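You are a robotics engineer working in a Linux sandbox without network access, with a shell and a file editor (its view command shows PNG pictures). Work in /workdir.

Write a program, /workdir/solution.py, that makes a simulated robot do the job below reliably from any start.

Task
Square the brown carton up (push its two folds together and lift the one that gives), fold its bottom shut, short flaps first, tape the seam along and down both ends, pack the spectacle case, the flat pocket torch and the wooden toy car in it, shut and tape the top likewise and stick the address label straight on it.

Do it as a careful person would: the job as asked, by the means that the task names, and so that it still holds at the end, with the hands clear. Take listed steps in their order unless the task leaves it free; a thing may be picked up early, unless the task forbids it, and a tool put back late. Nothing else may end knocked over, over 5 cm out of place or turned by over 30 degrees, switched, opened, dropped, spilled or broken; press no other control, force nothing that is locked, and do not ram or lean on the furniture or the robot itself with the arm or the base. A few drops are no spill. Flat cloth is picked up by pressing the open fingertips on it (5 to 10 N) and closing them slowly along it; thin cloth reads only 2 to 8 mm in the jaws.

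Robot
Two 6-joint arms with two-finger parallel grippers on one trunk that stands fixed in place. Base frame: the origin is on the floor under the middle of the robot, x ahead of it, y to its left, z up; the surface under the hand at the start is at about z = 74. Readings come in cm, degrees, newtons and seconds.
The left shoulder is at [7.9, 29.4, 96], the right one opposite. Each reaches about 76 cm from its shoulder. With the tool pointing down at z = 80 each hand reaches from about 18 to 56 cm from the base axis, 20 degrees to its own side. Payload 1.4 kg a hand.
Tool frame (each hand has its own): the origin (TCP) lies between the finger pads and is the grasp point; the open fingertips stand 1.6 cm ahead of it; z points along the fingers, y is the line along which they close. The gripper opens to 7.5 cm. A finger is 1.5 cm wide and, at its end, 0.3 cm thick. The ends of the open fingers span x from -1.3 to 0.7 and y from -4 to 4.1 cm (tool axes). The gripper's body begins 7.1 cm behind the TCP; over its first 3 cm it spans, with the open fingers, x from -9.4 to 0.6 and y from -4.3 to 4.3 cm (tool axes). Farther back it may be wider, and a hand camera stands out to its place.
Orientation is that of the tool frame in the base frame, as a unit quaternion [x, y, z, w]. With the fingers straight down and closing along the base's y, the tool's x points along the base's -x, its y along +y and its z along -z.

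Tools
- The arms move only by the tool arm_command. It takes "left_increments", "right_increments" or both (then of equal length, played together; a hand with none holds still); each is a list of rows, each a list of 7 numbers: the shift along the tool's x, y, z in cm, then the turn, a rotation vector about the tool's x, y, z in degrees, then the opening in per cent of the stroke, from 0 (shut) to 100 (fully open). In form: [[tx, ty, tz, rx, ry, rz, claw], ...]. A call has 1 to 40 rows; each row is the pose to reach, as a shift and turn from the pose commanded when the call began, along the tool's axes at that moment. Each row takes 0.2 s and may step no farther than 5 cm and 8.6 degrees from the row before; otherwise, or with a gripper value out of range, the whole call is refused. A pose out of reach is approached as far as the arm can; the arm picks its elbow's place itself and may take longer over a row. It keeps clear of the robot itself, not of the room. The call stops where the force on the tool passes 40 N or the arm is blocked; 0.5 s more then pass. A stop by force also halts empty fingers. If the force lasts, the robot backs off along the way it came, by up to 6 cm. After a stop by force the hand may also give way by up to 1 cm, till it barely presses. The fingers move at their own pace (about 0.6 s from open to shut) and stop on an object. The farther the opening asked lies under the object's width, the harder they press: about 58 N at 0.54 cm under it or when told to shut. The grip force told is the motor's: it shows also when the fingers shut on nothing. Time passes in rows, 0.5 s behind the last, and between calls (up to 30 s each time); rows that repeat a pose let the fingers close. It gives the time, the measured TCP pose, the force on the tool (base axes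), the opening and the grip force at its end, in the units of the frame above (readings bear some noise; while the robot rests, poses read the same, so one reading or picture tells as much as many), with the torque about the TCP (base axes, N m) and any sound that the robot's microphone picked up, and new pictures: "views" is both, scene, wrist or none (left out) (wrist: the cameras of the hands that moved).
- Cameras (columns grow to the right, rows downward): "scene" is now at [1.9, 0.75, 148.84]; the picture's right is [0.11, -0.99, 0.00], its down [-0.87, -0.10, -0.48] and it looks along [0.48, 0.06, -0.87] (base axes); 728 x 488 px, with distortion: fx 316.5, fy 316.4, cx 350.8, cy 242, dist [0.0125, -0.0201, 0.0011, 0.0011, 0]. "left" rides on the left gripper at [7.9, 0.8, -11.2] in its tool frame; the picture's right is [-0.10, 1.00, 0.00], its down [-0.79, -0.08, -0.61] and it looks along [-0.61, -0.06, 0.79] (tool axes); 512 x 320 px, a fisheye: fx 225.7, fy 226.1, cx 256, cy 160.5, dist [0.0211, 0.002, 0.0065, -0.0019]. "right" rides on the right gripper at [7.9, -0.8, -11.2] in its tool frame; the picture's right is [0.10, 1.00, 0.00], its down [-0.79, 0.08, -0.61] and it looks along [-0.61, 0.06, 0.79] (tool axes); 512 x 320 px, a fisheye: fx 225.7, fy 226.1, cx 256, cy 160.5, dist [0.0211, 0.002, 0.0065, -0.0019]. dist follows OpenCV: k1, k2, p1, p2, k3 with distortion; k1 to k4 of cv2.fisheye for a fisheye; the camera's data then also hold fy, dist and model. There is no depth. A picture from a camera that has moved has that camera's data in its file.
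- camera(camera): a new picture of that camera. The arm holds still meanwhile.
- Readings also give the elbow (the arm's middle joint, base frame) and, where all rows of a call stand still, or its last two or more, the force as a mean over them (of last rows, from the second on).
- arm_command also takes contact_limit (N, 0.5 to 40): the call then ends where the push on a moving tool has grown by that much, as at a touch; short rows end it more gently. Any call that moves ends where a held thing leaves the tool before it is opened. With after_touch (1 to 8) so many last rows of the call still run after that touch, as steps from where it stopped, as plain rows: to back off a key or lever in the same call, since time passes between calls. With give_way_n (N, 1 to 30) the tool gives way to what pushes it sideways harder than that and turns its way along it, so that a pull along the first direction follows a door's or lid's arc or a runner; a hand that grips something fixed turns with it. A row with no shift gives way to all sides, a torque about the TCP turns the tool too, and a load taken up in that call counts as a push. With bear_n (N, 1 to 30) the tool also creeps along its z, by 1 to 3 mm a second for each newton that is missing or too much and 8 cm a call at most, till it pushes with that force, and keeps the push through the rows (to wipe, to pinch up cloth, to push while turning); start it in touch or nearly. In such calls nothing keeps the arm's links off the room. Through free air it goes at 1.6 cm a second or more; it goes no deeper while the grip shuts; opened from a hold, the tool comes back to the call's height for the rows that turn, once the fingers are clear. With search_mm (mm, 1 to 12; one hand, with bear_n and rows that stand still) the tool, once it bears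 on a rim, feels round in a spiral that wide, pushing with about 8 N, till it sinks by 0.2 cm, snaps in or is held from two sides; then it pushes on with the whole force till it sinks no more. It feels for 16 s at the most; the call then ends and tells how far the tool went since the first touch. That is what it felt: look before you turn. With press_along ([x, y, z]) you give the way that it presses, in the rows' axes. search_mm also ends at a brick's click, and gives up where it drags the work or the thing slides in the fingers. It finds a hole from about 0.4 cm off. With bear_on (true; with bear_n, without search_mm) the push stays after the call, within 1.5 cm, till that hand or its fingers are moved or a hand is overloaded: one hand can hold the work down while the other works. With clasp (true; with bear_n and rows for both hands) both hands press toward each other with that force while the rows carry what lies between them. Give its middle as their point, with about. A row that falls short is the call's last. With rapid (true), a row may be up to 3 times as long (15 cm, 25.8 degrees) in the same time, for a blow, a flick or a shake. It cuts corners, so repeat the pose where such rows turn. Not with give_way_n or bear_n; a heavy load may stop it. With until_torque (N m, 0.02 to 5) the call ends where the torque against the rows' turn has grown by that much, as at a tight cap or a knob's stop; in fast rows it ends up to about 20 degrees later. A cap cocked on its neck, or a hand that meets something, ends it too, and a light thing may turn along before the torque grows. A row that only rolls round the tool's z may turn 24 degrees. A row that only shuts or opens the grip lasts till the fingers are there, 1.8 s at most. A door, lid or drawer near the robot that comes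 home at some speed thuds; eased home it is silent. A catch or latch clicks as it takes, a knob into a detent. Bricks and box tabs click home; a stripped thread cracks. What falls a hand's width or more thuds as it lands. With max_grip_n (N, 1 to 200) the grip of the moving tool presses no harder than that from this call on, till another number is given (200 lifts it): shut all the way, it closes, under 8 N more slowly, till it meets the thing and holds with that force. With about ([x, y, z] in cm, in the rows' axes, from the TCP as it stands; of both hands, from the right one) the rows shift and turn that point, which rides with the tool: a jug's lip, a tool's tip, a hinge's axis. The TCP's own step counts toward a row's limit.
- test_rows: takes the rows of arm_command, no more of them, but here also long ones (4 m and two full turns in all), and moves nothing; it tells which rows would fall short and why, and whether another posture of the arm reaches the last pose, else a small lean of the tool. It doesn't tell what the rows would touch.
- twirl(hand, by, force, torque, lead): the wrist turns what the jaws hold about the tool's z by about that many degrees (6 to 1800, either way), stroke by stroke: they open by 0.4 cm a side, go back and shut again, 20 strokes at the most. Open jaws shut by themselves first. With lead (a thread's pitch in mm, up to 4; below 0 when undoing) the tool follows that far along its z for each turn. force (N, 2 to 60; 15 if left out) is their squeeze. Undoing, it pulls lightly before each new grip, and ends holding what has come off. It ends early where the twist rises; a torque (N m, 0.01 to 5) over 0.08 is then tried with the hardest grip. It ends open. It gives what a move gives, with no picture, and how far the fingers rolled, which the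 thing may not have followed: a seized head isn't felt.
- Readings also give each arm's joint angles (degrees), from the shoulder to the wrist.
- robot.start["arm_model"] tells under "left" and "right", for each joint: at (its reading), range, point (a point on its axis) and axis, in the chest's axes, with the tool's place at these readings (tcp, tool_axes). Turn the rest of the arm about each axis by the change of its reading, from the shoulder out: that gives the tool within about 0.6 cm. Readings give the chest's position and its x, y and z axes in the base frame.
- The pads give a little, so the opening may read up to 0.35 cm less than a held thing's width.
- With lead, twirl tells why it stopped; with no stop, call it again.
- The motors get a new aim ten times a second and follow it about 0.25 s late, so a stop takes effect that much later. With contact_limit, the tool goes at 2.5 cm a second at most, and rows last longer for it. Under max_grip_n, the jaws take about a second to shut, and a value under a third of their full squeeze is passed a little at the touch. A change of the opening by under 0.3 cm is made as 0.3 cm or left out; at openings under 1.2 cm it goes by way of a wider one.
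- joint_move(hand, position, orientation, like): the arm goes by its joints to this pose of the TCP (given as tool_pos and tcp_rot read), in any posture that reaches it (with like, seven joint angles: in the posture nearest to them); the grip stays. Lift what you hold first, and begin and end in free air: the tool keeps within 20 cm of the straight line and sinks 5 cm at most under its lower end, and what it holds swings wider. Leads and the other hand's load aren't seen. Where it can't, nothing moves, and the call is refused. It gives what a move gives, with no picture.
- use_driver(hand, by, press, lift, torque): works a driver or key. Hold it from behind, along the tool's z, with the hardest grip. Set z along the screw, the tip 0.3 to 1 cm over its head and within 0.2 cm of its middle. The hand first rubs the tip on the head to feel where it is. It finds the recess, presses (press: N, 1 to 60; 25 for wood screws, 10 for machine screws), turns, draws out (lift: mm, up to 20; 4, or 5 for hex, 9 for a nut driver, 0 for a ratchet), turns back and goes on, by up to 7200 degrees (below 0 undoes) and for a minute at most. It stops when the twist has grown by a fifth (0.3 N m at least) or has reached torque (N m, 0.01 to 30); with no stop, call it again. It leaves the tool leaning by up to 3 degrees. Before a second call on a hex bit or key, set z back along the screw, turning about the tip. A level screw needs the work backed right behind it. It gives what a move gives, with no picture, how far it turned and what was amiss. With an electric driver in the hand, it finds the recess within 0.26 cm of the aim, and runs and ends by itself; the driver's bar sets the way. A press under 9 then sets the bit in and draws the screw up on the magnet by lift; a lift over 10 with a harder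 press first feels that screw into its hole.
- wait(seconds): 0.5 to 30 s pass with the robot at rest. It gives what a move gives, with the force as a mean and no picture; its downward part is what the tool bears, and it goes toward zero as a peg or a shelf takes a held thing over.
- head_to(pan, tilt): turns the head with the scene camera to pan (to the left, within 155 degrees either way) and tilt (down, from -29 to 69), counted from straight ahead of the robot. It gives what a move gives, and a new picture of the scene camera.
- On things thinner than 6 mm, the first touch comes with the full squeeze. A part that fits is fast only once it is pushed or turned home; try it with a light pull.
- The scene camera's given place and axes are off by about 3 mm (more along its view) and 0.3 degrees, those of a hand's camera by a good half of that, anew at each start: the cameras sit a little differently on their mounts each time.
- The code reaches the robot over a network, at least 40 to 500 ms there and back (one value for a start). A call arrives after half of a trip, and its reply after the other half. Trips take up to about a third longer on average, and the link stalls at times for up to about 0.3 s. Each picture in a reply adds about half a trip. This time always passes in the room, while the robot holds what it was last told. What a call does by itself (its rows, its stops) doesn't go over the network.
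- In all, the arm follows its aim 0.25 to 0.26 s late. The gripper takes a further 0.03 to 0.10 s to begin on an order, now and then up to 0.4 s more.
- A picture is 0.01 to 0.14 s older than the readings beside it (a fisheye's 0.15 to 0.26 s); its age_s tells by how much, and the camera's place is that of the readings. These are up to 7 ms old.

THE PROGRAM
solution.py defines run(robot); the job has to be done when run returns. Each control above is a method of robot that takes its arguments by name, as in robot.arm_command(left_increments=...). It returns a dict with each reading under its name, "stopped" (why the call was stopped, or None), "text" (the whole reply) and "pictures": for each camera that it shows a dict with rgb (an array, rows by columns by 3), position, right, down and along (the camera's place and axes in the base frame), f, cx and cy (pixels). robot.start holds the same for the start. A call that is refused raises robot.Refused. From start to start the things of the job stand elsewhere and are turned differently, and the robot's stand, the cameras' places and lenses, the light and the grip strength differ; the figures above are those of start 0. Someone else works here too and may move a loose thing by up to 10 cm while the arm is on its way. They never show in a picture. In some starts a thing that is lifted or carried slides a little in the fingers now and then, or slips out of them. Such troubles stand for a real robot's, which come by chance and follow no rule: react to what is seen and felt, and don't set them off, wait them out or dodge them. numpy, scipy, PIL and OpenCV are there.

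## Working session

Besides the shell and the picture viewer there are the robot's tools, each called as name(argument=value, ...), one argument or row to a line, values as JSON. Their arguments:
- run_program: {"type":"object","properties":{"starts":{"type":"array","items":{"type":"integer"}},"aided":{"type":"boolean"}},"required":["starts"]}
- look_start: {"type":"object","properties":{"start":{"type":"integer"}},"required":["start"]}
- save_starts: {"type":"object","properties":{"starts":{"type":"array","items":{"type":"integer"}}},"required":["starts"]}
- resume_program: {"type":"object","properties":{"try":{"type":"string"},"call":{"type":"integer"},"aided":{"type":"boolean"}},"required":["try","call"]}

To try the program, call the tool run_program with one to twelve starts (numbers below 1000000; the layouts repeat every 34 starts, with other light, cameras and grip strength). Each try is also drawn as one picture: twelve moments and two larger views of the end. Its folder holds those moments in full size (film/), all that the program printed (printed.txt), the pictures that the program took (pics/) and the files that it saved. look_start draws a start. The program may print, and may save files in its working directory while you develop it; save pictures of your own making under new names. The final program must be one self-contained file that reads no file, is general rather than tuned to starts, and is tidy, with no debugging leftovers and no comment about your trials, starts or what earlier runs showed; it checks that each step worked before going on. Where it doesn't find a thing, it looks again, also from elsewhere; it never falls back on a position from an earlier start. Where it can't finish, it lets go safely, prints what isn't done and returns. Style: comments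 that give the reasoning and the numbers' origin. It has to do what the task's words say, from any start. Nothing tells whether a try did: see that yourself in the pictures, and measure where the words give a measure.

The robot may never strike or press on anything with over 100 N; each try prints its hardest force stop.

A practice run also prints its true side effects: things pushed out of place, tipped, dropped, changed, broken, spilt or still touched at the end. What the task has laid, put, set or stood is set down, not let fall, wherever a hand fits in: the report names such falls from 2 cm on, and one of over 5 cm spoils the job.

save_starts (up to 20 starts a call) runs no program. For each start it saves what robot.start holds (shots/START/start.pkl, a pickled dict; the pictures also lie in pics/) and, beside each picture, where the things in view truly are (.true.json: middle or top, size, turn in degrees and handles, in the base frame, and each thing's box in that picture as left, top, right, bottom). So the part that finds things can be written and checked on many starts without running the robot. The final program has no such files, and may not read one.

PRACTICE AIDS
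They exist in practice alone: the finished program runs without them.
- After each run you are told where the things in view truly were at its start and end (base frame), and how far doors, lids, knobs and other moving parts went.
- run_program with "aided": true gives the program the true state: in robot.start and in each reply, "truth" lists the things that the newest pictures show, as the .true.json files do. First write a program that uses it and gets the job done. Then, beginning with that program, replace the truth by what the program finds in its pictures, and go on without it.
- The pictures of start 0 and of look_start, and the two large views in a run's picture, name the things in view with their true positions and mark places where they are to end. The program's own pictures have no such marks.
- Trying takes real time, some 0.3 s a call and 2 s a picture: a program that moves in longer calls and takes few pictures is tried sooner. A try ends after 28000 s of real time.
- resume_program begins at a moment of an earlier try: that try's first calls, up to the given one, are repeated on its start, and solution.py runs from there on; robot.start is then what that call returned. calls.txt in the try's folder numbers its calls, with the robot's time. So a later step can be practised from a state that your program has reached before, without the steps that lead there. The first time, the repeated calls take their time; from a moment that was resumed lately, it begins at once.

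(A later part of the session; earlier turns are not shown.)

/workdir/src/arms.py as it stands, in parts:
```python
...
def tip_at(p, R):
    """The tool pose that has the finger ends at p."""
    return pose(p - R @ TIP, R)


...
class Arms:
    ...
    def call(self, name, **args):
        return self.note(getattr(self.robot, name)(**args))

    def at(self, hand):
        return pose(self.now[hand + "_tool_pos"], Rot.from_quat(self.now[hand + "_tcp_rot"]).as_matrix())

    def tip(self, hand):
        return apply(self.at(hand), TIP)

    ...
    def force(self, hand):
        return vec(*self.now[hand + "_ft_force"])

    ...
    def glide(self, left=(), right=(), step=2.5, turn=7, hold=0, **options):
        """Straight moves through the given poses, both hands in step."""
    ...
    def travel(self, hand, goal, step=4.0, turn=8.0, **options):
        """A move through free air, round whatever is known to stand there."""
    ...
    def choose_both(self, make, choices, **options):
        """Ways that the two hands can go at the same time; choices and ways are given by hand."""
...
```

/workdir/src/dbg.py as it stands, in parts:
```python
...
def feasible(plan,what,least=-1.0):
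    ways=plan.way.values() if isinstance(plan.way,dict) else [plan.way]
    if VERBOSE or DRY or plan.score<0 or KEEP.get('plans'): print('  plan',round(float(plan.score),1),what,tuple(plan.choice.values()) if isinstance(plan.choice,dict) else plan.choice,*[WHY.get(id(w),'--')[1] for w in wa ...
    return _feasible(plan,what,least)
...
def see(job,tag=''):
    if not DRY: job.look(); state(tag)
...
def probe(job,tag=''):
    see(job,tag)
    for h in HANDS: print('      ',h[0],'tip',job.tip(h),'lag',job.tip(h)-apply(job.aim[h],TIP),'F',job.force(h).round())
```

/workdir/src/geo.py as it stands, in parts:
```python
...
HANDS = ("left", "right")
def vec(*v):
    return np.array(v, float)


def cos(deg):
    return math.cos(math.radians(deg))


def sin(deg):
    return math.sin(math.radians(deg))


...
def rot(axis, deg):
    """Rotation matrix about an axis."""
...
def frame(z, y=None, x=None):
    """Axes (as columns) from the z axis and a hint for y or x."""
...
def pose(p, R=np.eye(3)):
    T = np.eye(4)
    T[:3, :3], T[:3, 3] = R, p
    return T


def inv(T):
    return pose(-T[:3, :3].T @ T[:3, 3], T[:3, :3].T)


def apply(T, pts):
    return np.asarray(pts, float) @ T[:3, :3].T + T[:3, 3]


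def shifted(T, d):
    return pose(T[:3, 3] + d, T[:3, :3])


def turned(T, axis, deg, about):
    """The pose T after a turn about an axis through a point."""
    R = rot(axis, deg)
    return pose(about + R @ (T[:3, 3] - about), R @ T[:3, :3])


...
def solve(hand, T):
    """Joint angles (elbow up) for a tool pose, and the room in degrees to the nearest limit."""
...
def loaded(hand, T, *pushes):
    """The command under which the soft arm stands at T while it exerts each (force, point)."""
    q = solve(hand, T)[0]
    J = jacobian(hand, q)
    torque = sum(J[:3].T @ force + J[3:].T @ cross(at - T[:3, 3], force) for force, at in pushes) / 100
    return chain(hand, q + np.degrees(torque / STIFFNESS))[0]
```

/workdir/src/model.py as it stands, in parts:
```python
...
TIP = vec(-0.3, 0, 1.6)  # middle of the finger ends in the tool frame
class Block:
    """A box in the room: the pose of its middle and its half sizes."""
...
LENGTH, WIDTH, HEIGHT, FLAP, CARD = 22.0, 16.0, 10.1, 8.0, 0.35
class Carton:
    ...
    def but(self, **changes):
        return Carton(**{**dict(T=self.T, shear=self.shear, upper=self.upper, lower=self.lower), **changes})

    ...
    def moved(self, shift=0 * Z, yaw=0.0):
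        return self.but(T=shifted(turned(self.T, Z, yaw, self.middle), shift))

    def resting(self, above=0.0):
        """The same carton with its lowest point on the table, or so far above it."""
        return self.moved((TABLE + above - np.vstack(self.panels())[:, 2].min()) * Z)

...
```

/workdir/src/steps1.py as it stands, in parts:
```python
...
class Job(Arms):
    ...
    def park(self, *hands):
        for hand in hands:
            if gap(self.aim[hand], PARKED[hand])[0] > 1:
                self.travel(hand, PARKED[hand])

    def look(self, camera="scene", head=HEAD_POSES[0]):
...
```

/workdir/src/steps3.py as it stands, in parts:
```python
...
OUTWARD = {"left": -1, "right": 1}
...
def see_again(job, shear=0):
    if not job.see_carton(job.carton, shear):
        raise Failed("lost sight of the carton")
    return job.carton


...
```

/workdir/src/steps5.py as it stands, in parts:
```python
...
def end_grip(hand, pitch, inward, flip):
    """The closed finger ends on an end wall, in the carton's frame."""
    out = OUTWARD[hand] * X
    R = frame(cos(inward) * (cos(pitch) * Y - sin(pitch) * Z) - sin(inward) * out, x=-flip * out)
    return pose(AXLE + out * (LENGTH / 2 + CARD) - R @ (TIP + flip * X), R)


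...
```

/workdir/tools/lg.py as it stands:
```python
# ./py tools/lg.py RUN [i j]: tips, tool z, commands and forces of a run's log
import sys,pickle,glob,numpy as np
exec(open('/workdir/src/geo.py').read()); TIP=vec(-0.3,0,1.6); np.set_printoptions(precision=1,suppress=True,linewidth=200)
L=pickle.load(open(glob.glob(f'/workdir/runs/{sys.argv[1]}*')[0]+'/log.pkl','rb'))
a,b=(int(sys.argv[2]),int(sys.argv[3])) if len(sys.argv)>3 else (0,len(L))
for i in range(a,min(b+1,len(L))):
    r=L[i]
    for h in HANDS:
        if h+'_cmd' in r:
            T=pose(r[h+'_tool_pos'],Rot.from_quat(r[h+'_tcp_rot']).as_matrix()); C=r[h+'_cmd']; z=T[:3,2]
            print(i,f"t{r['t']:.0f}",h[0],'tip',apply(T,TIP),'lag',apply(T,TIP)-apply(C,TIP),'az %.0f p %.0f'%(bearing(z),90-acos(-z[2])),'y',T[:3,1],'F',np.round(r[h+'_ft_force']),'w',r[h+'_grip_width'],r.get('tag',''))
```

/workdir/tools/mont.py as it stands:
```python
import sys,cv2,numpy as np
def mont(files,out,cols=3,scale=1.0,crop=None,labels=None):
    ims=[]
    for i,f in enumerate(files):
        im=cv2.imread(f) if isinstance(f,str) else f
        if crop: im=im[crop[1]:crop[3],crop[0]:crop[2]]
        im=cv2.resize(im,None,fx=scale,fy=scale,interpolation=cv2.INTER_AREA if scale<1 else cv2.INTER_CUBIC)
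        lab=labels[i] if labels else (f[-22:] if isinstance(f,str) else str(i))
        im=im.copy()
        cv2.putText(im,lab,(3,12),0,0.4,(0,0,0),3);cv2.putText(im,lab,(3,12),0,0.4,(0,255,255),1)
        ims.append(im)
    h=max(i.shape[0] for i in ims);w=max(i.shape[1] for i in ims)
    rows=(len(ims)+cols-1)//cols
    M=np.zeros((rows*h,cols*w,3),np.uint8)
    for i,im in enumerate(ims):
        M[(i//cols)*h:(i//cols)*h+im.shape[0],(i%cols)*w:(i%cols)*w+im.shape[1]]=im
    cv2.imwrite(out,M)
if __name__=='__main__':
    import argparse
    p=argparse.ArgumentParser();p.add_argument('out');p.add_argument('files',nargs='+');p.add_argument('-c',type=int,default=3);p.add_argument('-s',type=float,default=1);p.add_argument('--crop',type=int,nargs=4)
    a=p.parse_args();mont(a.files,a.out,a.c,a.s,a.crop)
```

resume_program(
  try="056_start3",
  call=110,
  aided=true,
)

```text
start 3: the program ran to its end; ended at 428 s after 81 calls; force stops 0; side effects: none; picture: runs/059_start3/film.png
truly, at the start (base frame, cm): brown carton middle [47.0, -17.0, 74.2], turned -90.0 degrees; spectacle case middle [41.6, 19.4, 75.7], turned -20.0 degrees; brown carton inside top [42.5, -17.0, 82.3], turned -90.0 degrees; flat pocket torch middle [54.1, 8.8, 75.5], turned -91.0 degrees; wooden toy car middle [31.1, 7.2, 75.9], turned 86.0 degrees; address label middle [66.5, 8.0, 81.5], turned -90.0 degrees; brown carton front bottom flap middle [37.9, -17.0, 74.2], turned to 0.0 degrees (shut 90.0, open 0.0); brown carton left bottom flap middle [38.3, -14.0, 74.8], turned to 0.0 degrees (shut 90.0, open 0.0); brown carton back bottom flap middle [37.9, -33.0, 75.1], turned to 0.0 degrees (shut 90.0, open 0.0); brown carton left wall middle [47.0, -14.0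, 74.8], turned to 2.0 degrees (shut 90.0, open 0.0); brown carton back wall middle [47.0, -33.0, 75.1], turned to 178.0 degrees (shut 90.0, open 0.0); brown carton left top flap middle [55.7, -14.0, 74.8], turned to 0.0 degrees (shut 90.0, open 0.0); brown carton front top flap middle [56.1, -17.0, 74.2], turned to 0.0 degrees (shut 90.0, open 0.0); brown carton back top flap middle [56.1, -33.0, 75.1], turned to 0.0 degrees (shut 90.0, open 0.0)
truly, at the end (base frame, cm): brown carton middle [41.6, -26.1, 87.1], turned -62.0 degrees; brown carton front bottom flap middle [45.2, -24.2, 92.2], turned to 90.2 degrees (shut 90.0, open 0.0); brown carton front top flap middle [41.4, -26.2, 78.0], turned to -3.7 degrees (shut 90.0, open 0.0); brown carton left bottom flap middle [45.5, -16.0, 91.8], turned to 89.9 degrees (shut 90.0, open 0.0); brown carton left wall middle [43.6, -12.4, 87.1], turned to 89.6 degrees (shut 90.0, open 0.0); brown carton back bottom flap middle [52.5, -20.4, 92.2], turned to 90.2 degrees (shut 90.0, open 0.0); brown carton left top flap middle [43.6, -12.4, 78.4], turned to -0.6 degrees (shut 90.0, open 0.0); brown carton right top flap middle [54.0, -32.1, 78.4], turned to 0.7 degrees (shut 90.0, open 0.0); brown carton back wall middle [56.1, -18.5, 87.1], turned to 90.4 degrees (shut 90.0, open 0.0); brown carton back top flap middle [56.1, -18.5, 78.0], turned to 0.3 degrees (shut 90.0, open 0.0); blue tape gun middle [48.2, -63.7, 76.9], turned 16.0 degrees
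truly, parts that move: brown carton front bottom flap turns from 90 (shut) to 0 (open) degrees: 0 at the start, 0 to 90.3 on the way, 90.2 at the end; brown carton left bottom flap turns from 90 (shut) to 0 (open) degrees: 0 at the start, 0 to 90 on the way, 89.9 at the end; brown carton back bottom flap turns from 90 (shut) to 0 (open) degrees: 0 at the start, 0 to 90.3 on the way, 90.2 at the end; brown carton left wall turns from 90 (shut) to 0 (open) degrees: 2 at the start, 2 to 89.7 on the way, 89.6 at the end; brown carton back wall turns from 90 (shut) to 0 (open) degrees: 178 at the start, 90.3 to 178 on the way, 90.4 at the end; brown carton left top flap turns from 90 (shut) to 0 (open) degrees: 0 at the start, -0.7 to 0 on the way, -0.6 at the end; brown carton front top flap turns from 90 (shut) to 0 (open) degrees: 0 at the start, -17.1 to 1.5 on the way, -3.7 at the end; brown carton back top flap turns from 90 (shut) to 0 (open) degrees: 0 at the start, -1.4 to 14.5 on the way, 0.3 at the end
```

```bash
cd /workdir; ./show 059 150 40 | tail -32; ls runs/059*/pics | grep png | tr '\n' ' '
```

```text
      fit 0.97 0.01 0.000
   seen [ 45.1 -20.3  87. ] -52 90 moved [ 0.1 -0.3] err [-0.1  0.2 -0. ] 1 true shear [89.6] tilt 90
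   TRUTH clasped [38.3, -24.7, 87.1] -54.0 90 walls 90 90 - bot 90 90 90 90 top -1 1 0 0
       l tip [ 34.2 -14.   85.8] lag [-0.1  1.7 -1.9] F [-6.  9. -0.]
       r tip [ 48.1 -32.6  85.9] lag [ 1.5 -1.3 -0.9] F [ 5. -7.  2.]
   TRUTH  [38.5, -24.6, 88.2] -52.0 93 walls 90 90 - bot 90 - 90 90 top -1 1 0 0
   TRUTH  [37.8, -23.9, 87.1] -59.0 90 walls 90 90 - bot 90 90 90 90 top -1 1 1 0
   TRUTH  [36.4, -23.1, 87.1] -66.0 90 walls 90 90 - bot 90 90 90 90 top -1 1 1 0
   TRUTH  [36.4, -23.1, 87.1] -66.0 90 walls 90 90 - bot 90 90 90 90 top -1 1 1 0
   TRUTH  [36.4, -23.1, 87.1] -66.0 90 walls 90 90 - bot 90 90 90 90 top -1 1 1 0
   TRUTH  [36.4, -23.1, 87.1] -66.0 90 walls 90 90 - bot 90 90 90 90 top -1 1 1 0
   TRUTH  [37.5, -22.4, 87.1] -66.0 90 walls 90 90 - bot 90 90 90 90 top -1 1 -8 7
   TRUTH laid [38.5, -21.7, 86.9] -66.0 90 walls 90 90 - bot 90 90 90 90 top -1 1 -17 14
       l tip [40.3 -7.9 88. ] lag [-0.1  0.3  0.3] F [-1.  4.  1.]
       r tip [ 42.1 -27.   91.6] lag [1.5 1.4 2.8] F [  3. -14.  32.]
   TRUTH  [36.4, -25.7, 89.0] -65.0 86 walls 90 90 - bot 90 - 90 90 top -1 1 1 -1
== lay_over #62 t398 cpu3
      fit 0.97 0.02 0.045
   seen [ 50.1 -20.8  82.3] -70 90 moved [ 8.1 -1.8] err [13.7  4.9  1.5] -5 true shear [89.6] tilt 86
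  plan 1.4 stand the carton up (25, 3, -60, -1) l work3/ball15@1=3.3
      fit 0.88 0.03 0.000
   seen [ 48.4 -23.2  82.3] -59 84 moved [-1.7 -2.4] err [11.5  4.8  3.3] 2 true shear [89.6] tilt 90
  plan 1.4 stand the carton up (25, 3, -60, -1) l own@0=2.6
      fit 0.95 0.02 0.003
   seen [ 48.3 -23.2  82.3] -60 84 moved [-0.1  0. ] err [11.4  4.8  3.3] 1 true shear [89.6] tilt 90
  plan 1.4 stand the carton up (25, 3, -60, -1) l own@0=2.6
      fit 0.96 0.02 0.000
   seen [ 50.6 -22.   82.3] -60 83 moved [2.3 1.2] err [11.7  4.7  3.3] 1 true shear [89.6] tilt 90
  plan 1.4 stand the carton up (25, 3, -60, -1) l work3/ball15@1=3.3
      fit 0.94 0.02 0.000
   seen [ 50.6 -21.9  82.3] -60 84 moved [-0.  0.] err [11.6  4.8  3.3] 1 true shear [89.6] tilt 90
FAILED Failed("cannot get hold of the carton's flap") ['turn_over:1933', 'stand_up:1466']
144_scene.png 146_right.png 152_scene.png 176_scene.png 183_scene.png 189_scene.png 191_scene.png 193_scene.png 195_scene.png 197_scene.png 199_scene.png 201_scene.png 203_scene.png 205_scene.png 207_scene.png 210_scene.png 211_scene.png 214_scene.png 216_scene.png 222_scene.png 224_scene.png 229_scene.png 
```

```bash
cd /workdir; ./py tools/lg.py 059 40 60 | cut -c1-170; ./py tools/mont.py view/a.png runs/059*/pics/{191,193,195,197,199,207}_scene.png -c 3 -s 1.3 --crop 220 110 540 340
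```

```text
40 t378 r tip [ 50.4 -35.1  85.8] lag [ 0.2  0.2 -0.2] az 52 p 10 y [0.1 0.1 1. ] F [0. 1. 0.] w 0.0 
42 t381 l tip [ 34.2 -14.   85.8] lag [-0.1  1.7 -1.9] az -37 p 18 y [0.6 0.5 0.6] F [-6.  9. -0.] w 0.0 
42 t381 r tip [ 48.1 -32.6  85.9] lag [ 1.5 -1.3 -0.9] az 53 p 9 y [0.1 0.1 1. ] F [ 5. -7.  2.] w 0.0 
44 t383 l tip [ 34.2 -13.9  87.1] lag [-0.   1.7 -2.2] az -37 p 18 y [0.6 0.5 0.6] F [-6.  9. -2.] w 0.0 
44 t383 r tip [ 48.2 -32.6  87.3] lag [ 1.5 -1.2 -1.1] az 53 p 9 y [0.1 0.1 1. ] F [ 8. -8. -1.] w 0.0 
46 t384 l tip [ 34.6 -12.7  90.6] lag [ 0.1  1.7 -2.4] az -47 p 21 y [0.8 0.5 0.4] F [-5.  7. -0.] w 0.0 
46 t384 r tip [ 46.2 -32.8  90.3] lag [ 1.5 -1.7 -1. ] az 48 p 24 y [0.4 0.2 0.9] F [  6. -10.  -1.] w 0.0 
48 t386 l tip [ 35.2 -12.6  94.3] lag [-0.1  0.4 -0.9] az -61 p 19 y [0.9 0.4 0.2] F [ 0. -1. -1.] w 0.0 
48 t386 r tip [ 42.7 -30.7  92.8] lag [-0.  -0.4 -0.5] az 52 p 36 y [0.6 0.2 0.7] F [ 0. -0. -1.] w 0.0 
50 t388 l tip [ 36.4 -11.4  95.7] lag [ 0.1 -0.1  0.1] az -73 p 18 y [ 1.   0.3 -0. ] F [-1.  1. -0.] w 0.0 
50 t388 r tip [ 41.2 -29.6  94.3] lag [-0.1  0.1 -0. ] az 56 p 48 y [0.8 0.2 0.6] F [ 0. -0. -1.] w 0.0 
52 t390 l tip [37.7 -9.9 94.4] lag [ 0.1 -0.  -0. ] az -85 p 19 y [ 0.9  0.2 -0.3] F [-3.  1.  1.] w 0.0 
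52 t390 r tip [ 40.5 -29.   94.3] lag [0.  0.1 0.1] az 66 p 60 y [0.9 0.2 0.3] F [-1.  2.  0.] w 0.0 
54 t392 l tip [39.  -8.8 92.1] lag [ 0.1 -0.  -0.1] az -98 p 18 y [ 0.9  0.1 -0.5] F [-2.  1.  1.] w 0.0 
54 t392 r tip [ 40.4 -28.6  92.9] lag [0.  0.1 0. ] az 87 p 66 y [1.  0.1 0.1] F [-1.  0. -0.] w 0.0 
56 t394 l tip [40.2 -8.1 89.4] lag [-0.2  0.   0.2] az -110 p 14 y [ 0.7 -0.  -0.7] F [-3.  3.  2.] w 0.0 
56 t394 r tip [ 41.3 -27.7  92.2] lag [0.6 0.7 1.9] az 105 p 61 y [ 1.  -0.  -0.1] F [  1. -12.  27.] w 0.0 
58 t395 l tip [40.3 -7.9 88. ] lag [-0.1  0.3  0.3] az -110 p 14 y [ 0.7 -0.1 -0.7] F [-1.  4.  1.] w 0.0 
58 t395 r tip [ 42.1 -27.   91.6] lag [1.5 1.4 2.8] az 100 p 59 y [ 1.  -0.  -0.1] F [  3. -14.  32.] w 0.0 
60 t397 l tip [40.3 -7.4 87.5] lag [ 0.  -0.2  0.4] az -110 p 15 y [ 0.7 -0.  -0.8] F [-0.  0.  2.] w 0.0 
60 t397 r tip [ 42.3 -27.3  91.4] lag [1.3 4.  4. ] az 99 p 59 y [ 1.  -0.  -0.1] F [ 3. -3. 33.] w 0.0 
```

View /workdir/view/a.png

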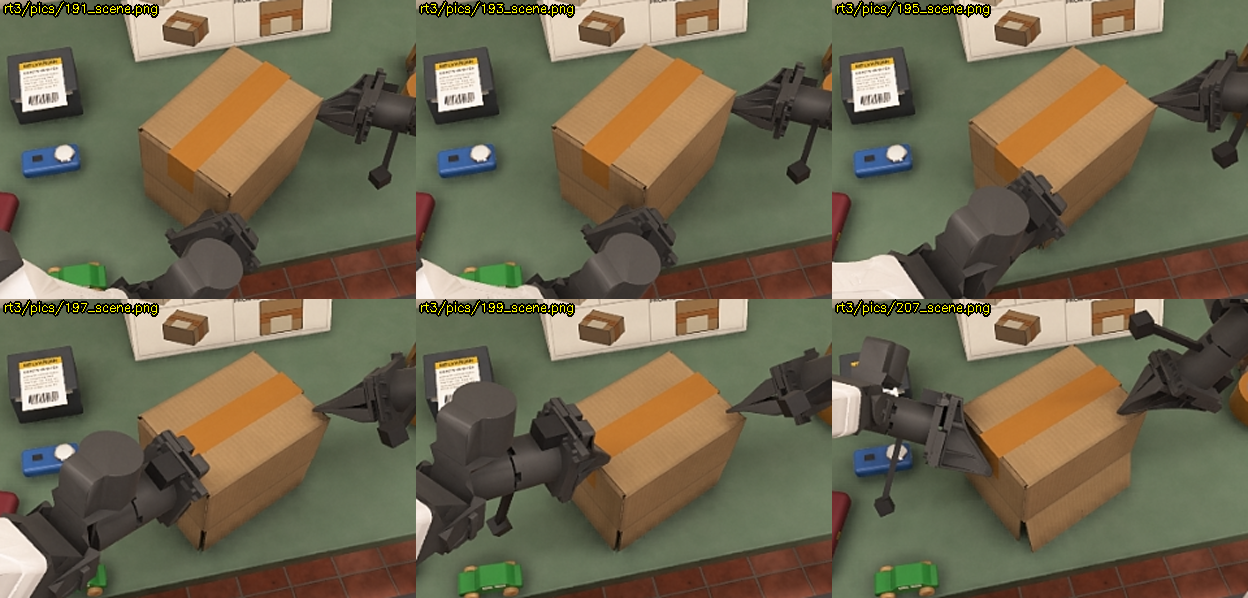

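```bash
cd /workdir; cat > src/e35.py <<'E'
def main(job):
    c=see_again(job); ch={'left':(50,65,-1),'right':(10,15,1)}
    def follow(stages,**o):
        def command(hand,carton,push):
            T=carton.T@end_grip(hand,*ch[hand]); return loaded(hand,T,(-push*OUTWARD[hand]*carton.seam,apply(T,TIP)))
        job.glide(**{h:[command(h,*s) for s in stages] for h in HANDS},**o)
    for f in (12,20,28):
        follow([(c,f)],step=.8,hold=2); probe(job,'clasp %d'%f)
        follow([(c.moved(2*Z),f)],step=1); see(job,'up2')
        job.call('wait',seconds=3); see(job,'wait')
        follow([(c.moved(4*Z),f)],step=1); probe(job,'up4')
        follow([(c,f),(c,0)],step=1); see(job,'down')
E
./build e35 059 42
```

```text
resume try 059_start3 call 152 (logidx 42)
```

resume_program(
  try="059_start3",
  call=152,
  aided=true,
)

```text
start 3: the program ran to its end; ended at 417 s after 32 calls; force stops 0; side effects: lost carton right is still touched; lost carton left is still touched; picture: runs/060_start3/film.png
truly, at the start (base frame, cm): brown carton middle [47.0, -17.0, 74.2], turned -90.0 degrees; spectacle case middle [41.6, 19.4, 75.7], turned -20.0 degrees; brown carton inside top [42.5, -17.0, 82.3], turned -90.0 degrees; flat pocket torch middle [54.1, 8.8, 75.5], turned -91.0 degrees; wooden toy car middle [31.1, 7.2, 75.9], turned 86.0 degrees; address label middle [66.5, 8.0, 81.5], turned -90.0 degrees; brown carton front bottom flap middle [37.9, -17.0, 74.2], turned to 0.0 degrees (shut 90.0, open 0.0); brown carton left bottom flap middle [38.3, -14.0, 74.8], turned to 0.0 degrees (shut 90.0, open 0.0); brown carton back bottom flap middle [37.9, -33.0, 75.1], turned to 0.0 degrees (shut 90.0, open 0.0); brown carton left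 wall middle [47.0, -14.0, 74.8], turned to 2.0 degrees (shut 90.0, open 0.0); brown carton back wall middle [47.0, -33.0, 75.1], turned to 178.0 degrees (shut 90.0, open 0.0); brown carton left top flap middle [55.7, -14.0, 74.8], turned to 0.0 degrees (shut 90.0, open 0.0); brown carton front top flap middle [56.1, -17.0, 74.2], turned to 0.0 degrees (shut 90.0, open 0.0); brown carton back top flap middle [56.1, -33.0, 75.1], turned to 0.0 degrees (shut 90.0, open 0.0)
truly, at the end (base frame, cm): brown carton middle [38.6, -24.6, 88.0], turned -52.0 degrees; brown carton inside top [45.2, -19.6, 92.3], turned -52.0 degrees; brown carton left wall middle [38.1, -10.8, 88.4], turned to 89.6 degrees (shut 90.0, open 0.0); brown carton right wall middle [52.0, -28.3, 87.3], turned to 89.6 degrees (shut 90.0, open 0.0); brown carton left top flap middle [37.7, -10.5, 79.7], turned to -0.7 degrees (shut 90.0, open 0.0); brown carton left bottom flap middle [40.9, -14.1, 92.9], turned to 89.9 degrees (shut 90.0, open 0.0); brown carton right top flap middle [51.5, -28.1, 78.6], turned to 0.8 degrees (shut 90.0, open 0.0); brown carton front bottom flap middle [42.1, -22.2, 93.0], turned to 90.2 degrees (shut 90.0, open 0.0); brown carton front top flap middle [38.2, -24.4, 78.9], turned to 0.4 degrees (shut 90.0, open 0.0); brown carton back bottom flap middle [48.6, -17.1, 92.8], turned to 90.2 degrees (shut 90.0, open 0.0); brown carton back wall middle [51.5, -14.5, 87.7], turned to 90.4 degrees (shut 90.0, open 0.0); brown carton back top flap middle [51.0, -14.3, 78.5], turned to 0.8 degrees (shut 90.0, open 0.0); blue tape gun middle [48.2, -63.7, 76.9], turned 16.0 degrees; carton leaflet middle [84.9, -31.0, 87.3], turned -90.0 degrees; label feeder middle [69.1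, 8.0, 77.7], turned -90.0 degrees
truly, parts that move: brown carton front bottom flap turns from 90 (shut) to 0 (open) degrees: 0 at the start, 0 to 90.3 on the way, 90.2 at the end; brown carton left bottom flap turns from 90 (shut) to 0 (open) degrees: 0 at the start, 0 to 90 on the way, 89.9 at the end; brown carton back bottom flap turns from 90 (shut) to 0 (open) degrees: 0 at the start, 0 to 90.3 on the way, 90.2 at the end; brown carton left wall turns from 90 (shut) to 0 (open) degrees: 2 at the start, 2 to 89.7 on the way, 89.6 at the end; brown carton back wall turns from 90 (shut) to 0 (open) degrees: 178 at the start, 90.3 to 178 on the way, 90.4 at the end; brown carton left top flap turns from 90 (shut) to 0 (open) degrees: 0 at the start, -0.7 to 0 on the way, -0.7 at the end; brown carton front top flap turns from 90 (shut) to 0 (open) degrees: 0 at the start, 0 to 1.5 on the way, 0.4 at the end; brown carton back top flap turns from 90 (shut) to 0 (open) degrees: 0 at the start, -1.4 to 0.8 on the way, 0.8 at the end
```

```bash
cd /workdir; ./show 060 150 40 | cut -c1-100
```

```text
## 060_start3
   seen [ 44.7 -19.6  87. ] -53 90 moved [-0.4  0.7] err [-0.2  0.2 -0. ] 1 true shear [89.6] tilt 9
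   TRUTH clasp 12 [38.0, -24.2, 87.1] -54.0 90 walls 90 90 - bot 90 90 90 90 top -1 1 0 0
       l tip [ 34.1 -13.4  85.8] lag [ 0.1  1.8 -2. ] F [-6.  9. -2.]
       r tip [ 47.7 -32.2  85.7] lag [ 1.5 -1.3 -1.1] F [ 7. -8. -2.]
   TRUTH up2 [38.2, -24.0, 88.8] -53.0 95 walls 90 90 - bot 90 - 90 90 top -1 1 0 0
   TRUTH wait [38.2, -24.0, 88.9] -53.0 95 walls 90 90 - bot 90 - 90 90 top -1 1 0 0
   TRUTH up4 [38.3, -23.9, 91.1] -53.0 104 walls 90 90 - bot 90 - 90 90 top -1 1 0 0
       l tip [ 34.  -13.3  89.7] lag [ 0.1  1.8 -2. ] F [-6.  9. -2.]
       r tip [ 47.6 -32.2  89.7] lag [ 1.4 -1.2 -1.2] F [ 6. -8. -2.]
   TRUTH down [37.9, -24.1, 87.1] -55.0 90 walls 90 90 - bot 90 90 90 90 top -1 1 0 0
   TRUTH clasp 20 [38.0, -24.2, 87.2] -54.0 90 walls 90 90 - bot 90 90 90 90 top -1 1 0 0
       l tip [ 34.  -13.5  85.9] lag [ 0.1  3.  -3.7] F [-13.  19.  -0.]
       r tip [ 47.4 -32.   86. ] lag [ 2.5 -2.  -1.6] F [ 11. -15.  -1.]
   TRUTH up2 [38.2, -24.1, 89.0] -53.0 96 walls 90 90 - bot 90 - 90 90 top -1 1 0 0
   TRUTH wait [38.3, -24.1, 89.1] -53.0 96 walls 90 90 - bot 90 - 90 90 top -1 1 0 0
   TRUTH up4 [38.4, -24.0, 91.3] -53.0 105 walls 90 90 - bot 90 - 90 90 top -1 1 0 0
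       l tip [ 34.1 -13.5  89.9] lag [ 0.2  2.8 -3.5] F [-11.  16.  -2.]
       r tip [ 47.7 -32.   89.7] lag [ 2.6 -2.  -1.9] F [ 13. -15.  -3.]
   TRUTH down [37.8, -24.1, 87.1] -55.0 90 walls 90 90 - bot 90 90 90 90 top -1 1 0 1
  !! margin 22 right -79.5 [ -28.   76.   -4.  167.   90. -135.] main
#22 t407 l [ 33.  -12.6  86.8] e [ 0.2  3.8 -4.6] 14 F [-13.  19.   1.] w 0.0  right hand out of rea
#22 t407 r [ 46.4 -33.2  86.2] e [ 3.6 -2.6 -2.2] 17 F [ 12. -17.  -0.] w 0.0  right hand out of rea
   TRUTH clasp 28 [38.3, -24.3, 87.7] -53.0 91 walls 90 90 - bot 90 90 90 90 top -1 1 0 1
       l tip [ 34.2 -13.8  86.5] lag [ 0.3  3.9 -4.9] F [-13.  19.   1.]
       r tip [ 47.6 -32.1  86. ] lag [0. 0. 0.] F [ 12. -17.  -0.]
  !! margin 24 right -80.9 [ -28.   72.   -2.  169.   90. -135.] main
#24 t408 l [ 33.  -12.7  87.1] e [ 0.2  3.6 -6.2] 13 F [-14.  20.  -0.] w 0.0  right hand out of rea
#24 t408 r [ 46.6 -33.1  86.2] e [ 3.6 -2.5 -4.3] 18 F [ 14. -17.  -2.] w 0.0  right hand out of rea
   TRUTH up2 [38.4, -24.5, 87.9] -53.0 91 walls 90 90 - bot 90 - 90 90 top -1 1 0 1
   TRUTH wait [38.5, -24.5, 88.0] -53.0 91 walls 90 90 - bot 90 - 90 90 top -1 1 0 1
  !! margin 28 right -82.6 [ -28.   69.   -0.  171.   90. -135.] main
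#28 t413 l [ 33.1 -13.   87.6] e [ 0.3  3.2 -7.5] 13 F [-12.  15.  -1.] w 0.0  right hand out of rea
#28 t413 r [ 46.7 -33.1  86.3] e [ 3.7 -2.5 -6.2] 18 F [ 12. -16.  -1.] w 0.0  right hand out of rea
   TRUTH up4 [38.5, -24.6, 88.2] -52.0 91 walls 90 90 - bot 90 - 90 90 top -1 1 0 1
       l tip [ 34.2 -14.1  87.4] lag [ 0.4  3.4 -7.8] F [-12.  15.  -1.]
       r tip [ 48.  -32.1  86. ] lag [0. 0. 0.] F [ 12. -16.  -1.]
  !! margin 30 right -79.5 [ -28.   76.   -4.  167.   90. -135.] main
#30 t414 l [ 33.  -13.   87.3] e [ 0.3 -1.1  1.6] 4 F [-14.  18.   2.] w 0.0  right hand out of reac
#30 t414 r [ 46.8 -33.1  86.2] e [ 0.   0.5 -0. ] 3 F [ 14. -18.  -2.] w 0.0  right hand out of reac
   TRUTH down [38.6, -24.6, 88.1] -52.0 91 walls 90 90 - bot 90 - 90 90 top -1 1 0 1
```

```bash
cd /workdir; cat > src/e35.py <<'E'
def where(job,tag):
    job.look(); t=TRUTH['brown carton']; R=rot(Z,t['yaw'])@rot(X,90-t['tilt']); T=pose(vec(*t['centre'])+R@Y*8.17,R)
    print(tag,'tilt',t['tilt']-90,'yaw',t['yaw'],*[f"{h[0]} {apply(inv(T),job.tip(h))} F{job.force(h).round()}" for h in HANDS])
def main(job):
    c=see_again(job); ch={'left':(50,65,-1),'right':(10,15,1)}
    def follow(stages,**o):
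        def command(hand,carton,push):
            T=carton.T@end_grip(hand,*ch[hand]); return loaded(hand,T,(-push*OUTWARD[hand]*carton.seam,apply(T,TIP)))
        job.glide(**{h:[command(h,*s) for s in stages] for h in HANDS},**o)
    def tilted(a,up=0,yaw=0): return c.but(T=turned(c.T,c.seam,-a,c.middle)).moved(yaw=yaw).resting(up)
    f=12
    follow([(c,f)],step=.8,hold=2); where(job,'clasp')
    for a in (5,10,15,20,0):
        follow([(tilted(a),f)],step=1,turn=4); where(job,'turn %d'%a)
    follow([(c,0)]); follow([(c,f)],step=.8,hold=2); where(job,'clasp')
    for a in (-3,-6,-9,0):
        follow([(tilted(0,1.5,a),f)],step=1,turn=4); where(job,'yaw %d'%a)
    follow([(c,f),(c,0)]); f=18; follow([(c,f)],step=.8,hold=2); where(job,'clasp')
    for a in (15,30,45,60,75,90):
        follow([(tilted(a,.5,-a/3).moved(vec(-3,0,0)*a/90),f)],step=1,turn=4); where(job,'turn %d'%a)
        if TRUTH['brown carton']['tilt']<95: break
E
./build e35 059 42
```

```text
resume try 059_start3 call 152 (logidx 42)
```

resume_program(
  try="059_start3",
  call=152,
  aided=true,
)

```text
start 3: the program ran to its end; ended at 407 s after 30 calls; force stops 0; side effects: lost carton right is still touched; lost carton left is still touched; picture: runs/061_start3/film.png
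truly, at the start (base frame, cm): brown carton middle [47.0, -17.0, 74.2], turned -90.0 degrees; spectacle case middle [41.6, 19.4, 75.7], turned -20.0 degrees; brown carton inside top [42.5, -17.0, 82.3], turned -90.0 degrees; flat pocket torch middle [54.1, 8.8, 75.5], turned -91.0 degrees; wooden toy car middle [31.1, 7.2, 75.9], turned 86.0 degrees; address label middle [66.5, 8.0, 81.5], turned -90.0 degrees; brown carton front bottom flap middle [37.9, -17.0, 74.2], turned to 0.0 degrees (shut 90.0, open 0.0); brown carton left bottom flap middle [38.3, -14.0, 74.8], turned to 0.0 degrees (shut 90.0, open 0.0); brown carton back bottom flap middle [37.9, -33.0, 75.1], turned to 0.0 degrees (shut 90.0, open 0.0); brown carton left wall middle [47.0, -14.0, 74.8], turned to 2.0 degrees (shut 90.0, open 0.0); brown carton back wall middle [47.0, -33.0, 75.1], turned to 178.0 degrees (shut 90.0, open 0.0); brown carton left top flap middle [55.7, -14.0, 74.8], turned to 0.0 degrees (shut 90.0, open 0.0); brown carton front top flap middle [56.1, -17.0, 74.2], turned to 0.0 degrees (shut 90.0, open 0.0); brown carton back top flap middle [56.1, -33.0, 75.1], turned to 0.0 degrees (shut 90.0, open 0.0)
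truly, at the end (base frame, cm): brown carton middle [36.9, -24.1, 87.4], turned -60.0 degrees; brown carton inside top [44.0, -20.0, 91.8], turned -60.0 degrees; address label middle [66.5, 8.0, 81.5], turned -90.0 degrees; brown carton left wall middle [38.4, -10.3, 87.6], turned to 89.6 degrees (shut 90.0, open 0.0); brown carton right wall middle [49.7, -29.7, 87.1], turned to 89.6 degrees (shut 90.0, open 0.0); brown carton left bottom flap middle [40.5, -13.9, 92.2], turned to 89.9 degrees (shut 90.0, open 0.0); brown carton front bottom flap middle [40.5, -22.1, 92.4], turned to 90.2 degrees (shut 90.0, open 0.0); brown carton left top flap middle [38.3, -10.1, 78.9], turned to -0.7 degrees (shut 90.0, open 0.0); brown carton right top flap middle [49.5, -29.5, 78.4], turned to 0.8 degrees (shut 90.0, open 0.0); brown carton back bottom flap middle [47.7, -18.1, 92.4], turned to 90.2 degrees (shut 90.0, open 0.0); brown carton front top flap middle [36.9, -23.9, 78.2], turned to 0.4 degrees (shut 90.0, open 0.0); brown carton back wall middle [51.1, -15.9, 87.4], turned to 90.4 degrees (shut 90.0, open 0.0); brown carton back top flap middle [51.0, -15.8, 78.2], turned to 0.5 degrees (shut 90.0, open 0.0); blue tape gun middle [48.2, -63.7, 76.9], turned 16.0 degrees; carton leaflet middle [84.9, -31.0, 87.3], turned -90.0 degrees; label feeder middle [69.1, 8.0, 77.7], turned -90.0 degrees
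truly, parts that move: brown carton front bottom flap turns from 90 (shut) to 0 (open) degrees: 0 at the start, 0 to 90.2 on the way, 90.2 at the end; brown carton left bottom flap turns from 90 (shut) to 0 (open) degrees: 0 at the start, 0 to 90 on the way, 89.9 at the end; brown carton back bottom flap turns from 90 (shut) to 0 (open) degrees: 0 at the start, 0 to 90.3 on the way, 90.2 at the end; brown carton left wall turns from 90 (shut) to 0 (open) degrees: 2 at the start, 2 to 89.6 on the way, 89.6 at the end; brown carton back wall turns from 90 (shut) to 0 (open) degrees: 178 at the start, 90.4 to 178 on the way, 90.4 at the end; brown carton left top flap turns from 90 (shut) to 0 (open) degrees: 0 at the start, -0.7 to 0 on the way, -0.7 at the end; brown carton front top flap turns from 90 (shut) to 0 (open) degrees: 0 at the start, 0 to 0.7 on the way, 0.4 at the end; brown carton back top flap turns from 90 (shut) to 0 (open) degrees: 0 at the start, -0.2 to 0.5 on the way, 0.5 at the end
```

```bash
cd /workdir; ./show 061 150 40 | cut -c1-130
```

```text
## 061_start3
   seen [ 44.7 -19.6  87. ] -53 90 moved [-0.4  0.7] err [-0.2  0.2 -0. ] 1 true shear [89.6] tilt 90
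clasp tilt 0 yaw -54.0 l [-11.   -5.   -1.3] F[-6.  7. -1.] r [12.2 -5.1 -1.4] F[ 7. -9. -2.]
turn 5 tilt 0 yaw -54.0 l [-11.1  -4.9  -0.1] F[-6.  8. -1.] r [12.1 -5.  -0.2] F[ 6. -8. -0.]
turn 10 tilt 0 yaw -53.0 l [-11.1  -4.6   1. ] F[-7.  9. -0.] r [12.1 -5.   1. ] F[ 6. -8. -0.]
turn 15 tilt 0 yaw -53.0 l [-11.2  -4.7   1.8] F[-6.  8. -1.] r [11.9 -5.   1.8] F[ 7. -8. -1.]
turn 20 tilt 0 yaw -53.0 l [-11.2  -4.7   2.8] F[-6.  7. -2.] r [11.9 -5.   2.6] F[  7. -10.   0.]
turn 0 tilt 0 yaw -53.0 l [-11.1  -4.7  -0.8] F[-8. 11.  3.] r [12.2 -4.8 -1.2] F[ 7. -9.  0.]
clasp tilt 0 yaw -54.0 l [-11.1  -4.8  -1.5] F[-7. 11. -0.] r [12.2 -4.8 -1.3] F[ 7. -8. -1.]
yaw -3 tilt 4 yaw -57.0 l [-11.2  -4.7  -1.2] F[-6.  6. -1.] r [12.2 -5.  -1.1] F[ 7. -9. -1.]
yaw -6 tilt 0 yaw -60.0 l [-11.2  -4.4  -0.2] F[-5.  8. -1.] r [12.1 -4.7  0.1] F[ 6. -9. -2.]
yaw -9 tilt 0 yaw -64.0 l [-11.3  -4.2  -0.2] F[-4.  8. -0.] r [12.  -4.3  0. ] F[  6. -10.  -2.]
yaw 0 tilt 1 yaw -54.0 l [-11.   -4.1   0.1] F[-8. 12.  0.] r [12.2 -3.9 -0.4] F[ 6. -8.  0.]
clasp tilt 0 yaw -54.0 l [-11.   -4.4  -1.4] F[-9. 14. -1.] r [11.9 -4.3 -1.5] F[  9. -13.  -0.]
turn 15 tilt 0 yaw -60.0 l [-11.1  -4.4   2.8] F[-7. 12. -2.] r [11.8 -4.4  1.7] F[  9. -14.  -0.]
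```

```bash
cd /workdir
cat > src/e35.py <<'E'
def where(job,tag):
    job.look(); t=TRUTH['brown carton']; R=rot(Z,t['yaw'])@rot(X,90-t['tilt']); T=pose(vec(*t['centre'])+R@Y*8.17,R)
    print(tag,t['centre'],'tilt',t['tilt']-90,'yaw',t['yaw'],*[f"{h[0]} {apply(inv(T),job.tip(h))} F{job.force(h).round()}" for h in HANDS])
def end_grip(hand,pitch,inward,roll):
    out=OUTWARD[hand]*X
    R=frame(cos(inward)*(cos(pitch)*Y-sin(pitch)*Z)-sin(inward)*out,x=-out)@rot(Z,roll)
    return tip_at(vec(0,-3.8,-2.3)+out*(LENGTH/2+CARD+.6),R)
def main(job):
    c=job.carton
    job.glide(**{h:[shifted(job.at(h),4*OUTWARD[h]*c.seam)] for h in HANDS}); job.park(*HANDS)
    c=see_again(job); slab=[Block(c.T@pose(4*Z),(22.7,32,36))]
    def way(h,*ch):
        T=c.T@end_grip(h,*ch); push=lambda T:loaded(h,T,(-18*OUTWARD[h]*c.seam,apply(T,TIP)))
        if solve(h,push(T))[1]>2 and solve(h,push(shifted(T,8*Z)))[1]>2: return [shifted(T,3*OUTWARD[h]*c.seam),T,shifted(T,8*Z),shifted(T,4*c.across)]
    plan=feasible(job.choose_both(way,[range(0,91,15),(35,45,60,75,90),(0,90,-90,180)],opening=0,skip=['carton'],work=[slab]*4,cost=lambda p,i,r:.02*(90-i)),'clasp')
    for h in HANDS: job.travel(h,plan.way[h][0])
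    def follow(*stages,**o):
        def command(h,n,z,push):
            T=shifted(plan.way[h][1],n*c.across+z*Z); return loaded(h,T,(-push*OUTWARD[h]*c.seam,apply(T,TIP)))
        job.glide(**{h:[command(h,*s) for s in stages] for h in HANDS},**o)
    f=18
    follow((0,0,0),(0,0,f),step=.8,hold=2); where(job,'clasp')
    for n,z in ((0,3),(0,6),(0,8),(0,10),(1,7),(2,5),(3,3),(3,1.5)):
        follow((n,z,f),step=1); where(job,'z %d'%z)
    follow((3,1.5,0)); job.glide(**{h:[shifted(job.aim[h],3*OUTWARD[h]*c.seam)] for h in HANDS}); where(job,'free')
E
./build e35 059 42
```

```text
resume try 059_start3 call 152 (logidx 42)
```

resume_program(
  try="059_start3",
  call=152,
  aided=true,
)

```text
start 3: the program ran to its end; ended at 424 s after 28 calls; force stops 0; side effects: none; picture: runs/062_start3/film.png
truly, at the start (base frame, cm): brown carton middle [47.0, -17.0, 74.2], turned -90.0 degrees; spectacle case middle [41.6, 19.4, 75.7], turned -20.0 degrees; brown carton inside top [42.5, -17.0, 82.3], turned -90.0 degrees; flat pocket torch middle [54.1, 8.8, 75.5], turned -91.0 degrees; wooden toy car middle [31.1, 7.2, 75.9], turned 86.0 degrees; address label middle [66.5, 8.0, 81.5], turned -90.0 degrees; brown carton front bottom flap middle [37.9, -17.0, 74.2], turned to 0.0 degrees (shut 90.0, open 0.0); brown carton left bottom flap middle [38.3, -14.0, 74.8], turned to 0.0 degrees (shut 90.0, open 0.0); brown carton back bottom flap middle [37.9, -33.0, 75.1], turned to 0.0 degrees (shut 90.0, open 0.0); brown carton left wall middle [47.0, -14.0, 74.8], turned to 2.0 degrees (shut 90.0, open 0.0); brown carton back wall middle [47.0, -33.0, 75.1], turned to 178.0 degrees (shut 90.0, open 0.0); brown carton left top flap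 middle [55.7, -14.0, 74.8], turned to 0.0 degrees (shut 90.0, open 0.0); brown carton front top flap middle [56.1, -17.0, 74.2], turned to 0.0 degrees (shut 90.0, open 0.0); brown carton back top flap middle [56.1, -33.0, 75.1], turned to 0.0 degrees (shut 90.0, open 0.0)
truly, at the end (base frame, cm): brown carton middle [45.8, -18.9, 90.5], turned -55.0 degrees; address label middle [66.5, 8.0, 81.5], turned -90.0 degrees; brown carton right wall middle [52.3, -28.0, 82.3], turned to 89.6 degrees (shut 90.0, open 0.0); brown carton left wall middle [39.3, -9.8, 82.3], turned to 89.6 degrees (shut 90.0, open 0.0); brown carton right top flap middle [45.1, -33.0, 82.4], turned to 0.8 degrees (shut 90.0, open 0.0); brown carton left top flap middle [32.2, -14.8, 82.3], turned to -0.7 degrees (shut 90.0, open 0.0); brown carton left bottom flap middle [45.5, -10.4, 82.4], turned to 89.9 degrees (shut 90.0, open 0.0); brown carton front top flap middle [38.3, -24.2, 90.5], turned to 0.1 degrees (shut 90.0, open 0.0); brown carton front bottom flap middle [49.9, -15.9, 86.5], turned to 90.2 degrees (shut 90.0, open 0.0); brown carton back bottom flap middle [49.9, -16.0, 78.2], turned to 90.2 degrees (shut 90.0, open 0.0); brown carton back wall middle [45.8, -18.9, 74.2], turned to 90.4 degrees (shut 90.0, open 0.0); brown carton back top flap middle [38.4, -24.2, 74.2], turned to 0.2 degrees (shut 90.0, open 0.0); blue tape gun middle [48.2, -63.7, 76.9], turned 16.0 degrees; carton leaflet middle [84.9, -31.0, 87.3], turned -90.0 degrees; label feeder middle [69.1, 8.0, 77.7], turned -90.0 degrees
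truly, parts that move: brown carton front bottom flap turns from 90 (shut) to 0 (open) degrees: 0 at the start, 0 to 90.2 on the way, 90.2 at the end; brown carton left bottom flap turns from 90 (shut) to 0 (open) degrees: 0 at the start, 0 to 90 on the way, 89.9 at the end; brown carton back bottom flap turns from 90 (shut) to 0 (open) degrees: 0 at the start, 0 to 90.3 on the way, 90.2 at the end; brown carton left wall turns from 90 (shut) to 0 (open) degrees: 2 at the start, 2 to 89.6 on the way, 89.6 at the end; brown carton back wall turns from 90 (shut) to 0 (open) degrees: 178 at the start, 90.4 to 178 on the way, 90.4 at the end; brown carton left top flap turns from 90 (shut) to 0 (open) degrees: 0 at the start, -0.7 to 0 on the way, -0.7 at the end; brown carton front top flap turns from 90 (shut) to 0 (open) degrees: 0 at the start, 0 to 0.5 on the way, 0.1 at the end; brown carton back top flap turns from 90 (shut) to 0 (open) degrees: 0 at the start, -0.3 to 0.2 on the way, 0.2 at the end
```

```bash
cd /workdir; ./show 062 170 40 | cut -c1-150
```

```text
## 062_start3
   seen [ 44.6 -19.5  87. ] -53 90 moved [-0.5  0.8] err [-0.   0.2 -0. ] 1 true shear [] tilt 90
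  plan 0.1 clasp ((60, 60, 180), (30, 35, 90)) l work0/ball3@1=3.5 r work0/ball31@3=1.2
clasp [37.9, -25.3, 87.8] tilt 0 yaw -50.0 l [-11.   -3.1  -1.5] F[-11.  14.   1.] r [10.9 -3.8 -3.4] F[ 12. -13.  -1.]
z 3 [38.3, -25.4, 91.2] tilt 11 yaw -50.0 l [-11.2  -3.1  -0.8] F[-11.  13.  -1.] r [10.7 -3.3 -3.6] F[ 11. -13.  -3.]
z 6 [39.7, -24.5, 95.6] tilt 37 yaw -50.0 l [-11.4  -3.8  -0.4] F[-10.  13.  -0.] r [10.5 -2.6 -3.3] F[ 10. -11.  -4.]
z 8 [44.6, -20.0, 95.1] tilt 46 yaw -50.0 l [-11.1 -10.4  -2.7] F[-8. 11.  0.] r [10.8 -8.6 -5.5] F[ 9. -9. -4.]
z 10 [44.6, -20.0, 97.1] tilt 46 yaw -51.0 l [-11.  -10.5  -2.9] F[-10.  11.   1.] r [10.8 -8.5 -5.3] F[ 12. -12.  -4.]
z 7 [44.5, -20.2, 96.1] tilt 71 yaw -51.0 l [-11.3  -6.9  -2.8] F[-8. 10.  3.] r [10.6 -4.3 -4.6] F[ 8. -9. -2.]
z 5 [45.2, -20.1, 94.2] tilt 76 yaw -52.0 l [-11.5  -6.5  -2.4] F[-9. 12.  2.] r [10.3 -3.1 -3.9] F[ 10. -14.  -0.]
z 3 [46.1, -19.4, 92.5] tilt 77 yaw -52.0 l [-11.4  -6.2  -2.4] F[-9. 10.  2.] r [10.4 -3.1 -3.9] F[  7. -10.   1.]
z 1 [45.6, -19.8, 91.7] tilt 83 yaw -52.0 l [-11.5  -4.9  -1.7] F[-10.  12.   3.] r [10.4 -2.2 -2.6] F[  8. -11.  -1.]
free [45.8, -18.9, 90.5] tilt 90 yaw -55.0 l [-15.   -3.7  -2.7] F[ 1. -2. -1.] r [14.7 -4.  -1.6] F[-3.  3.  1.]
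```

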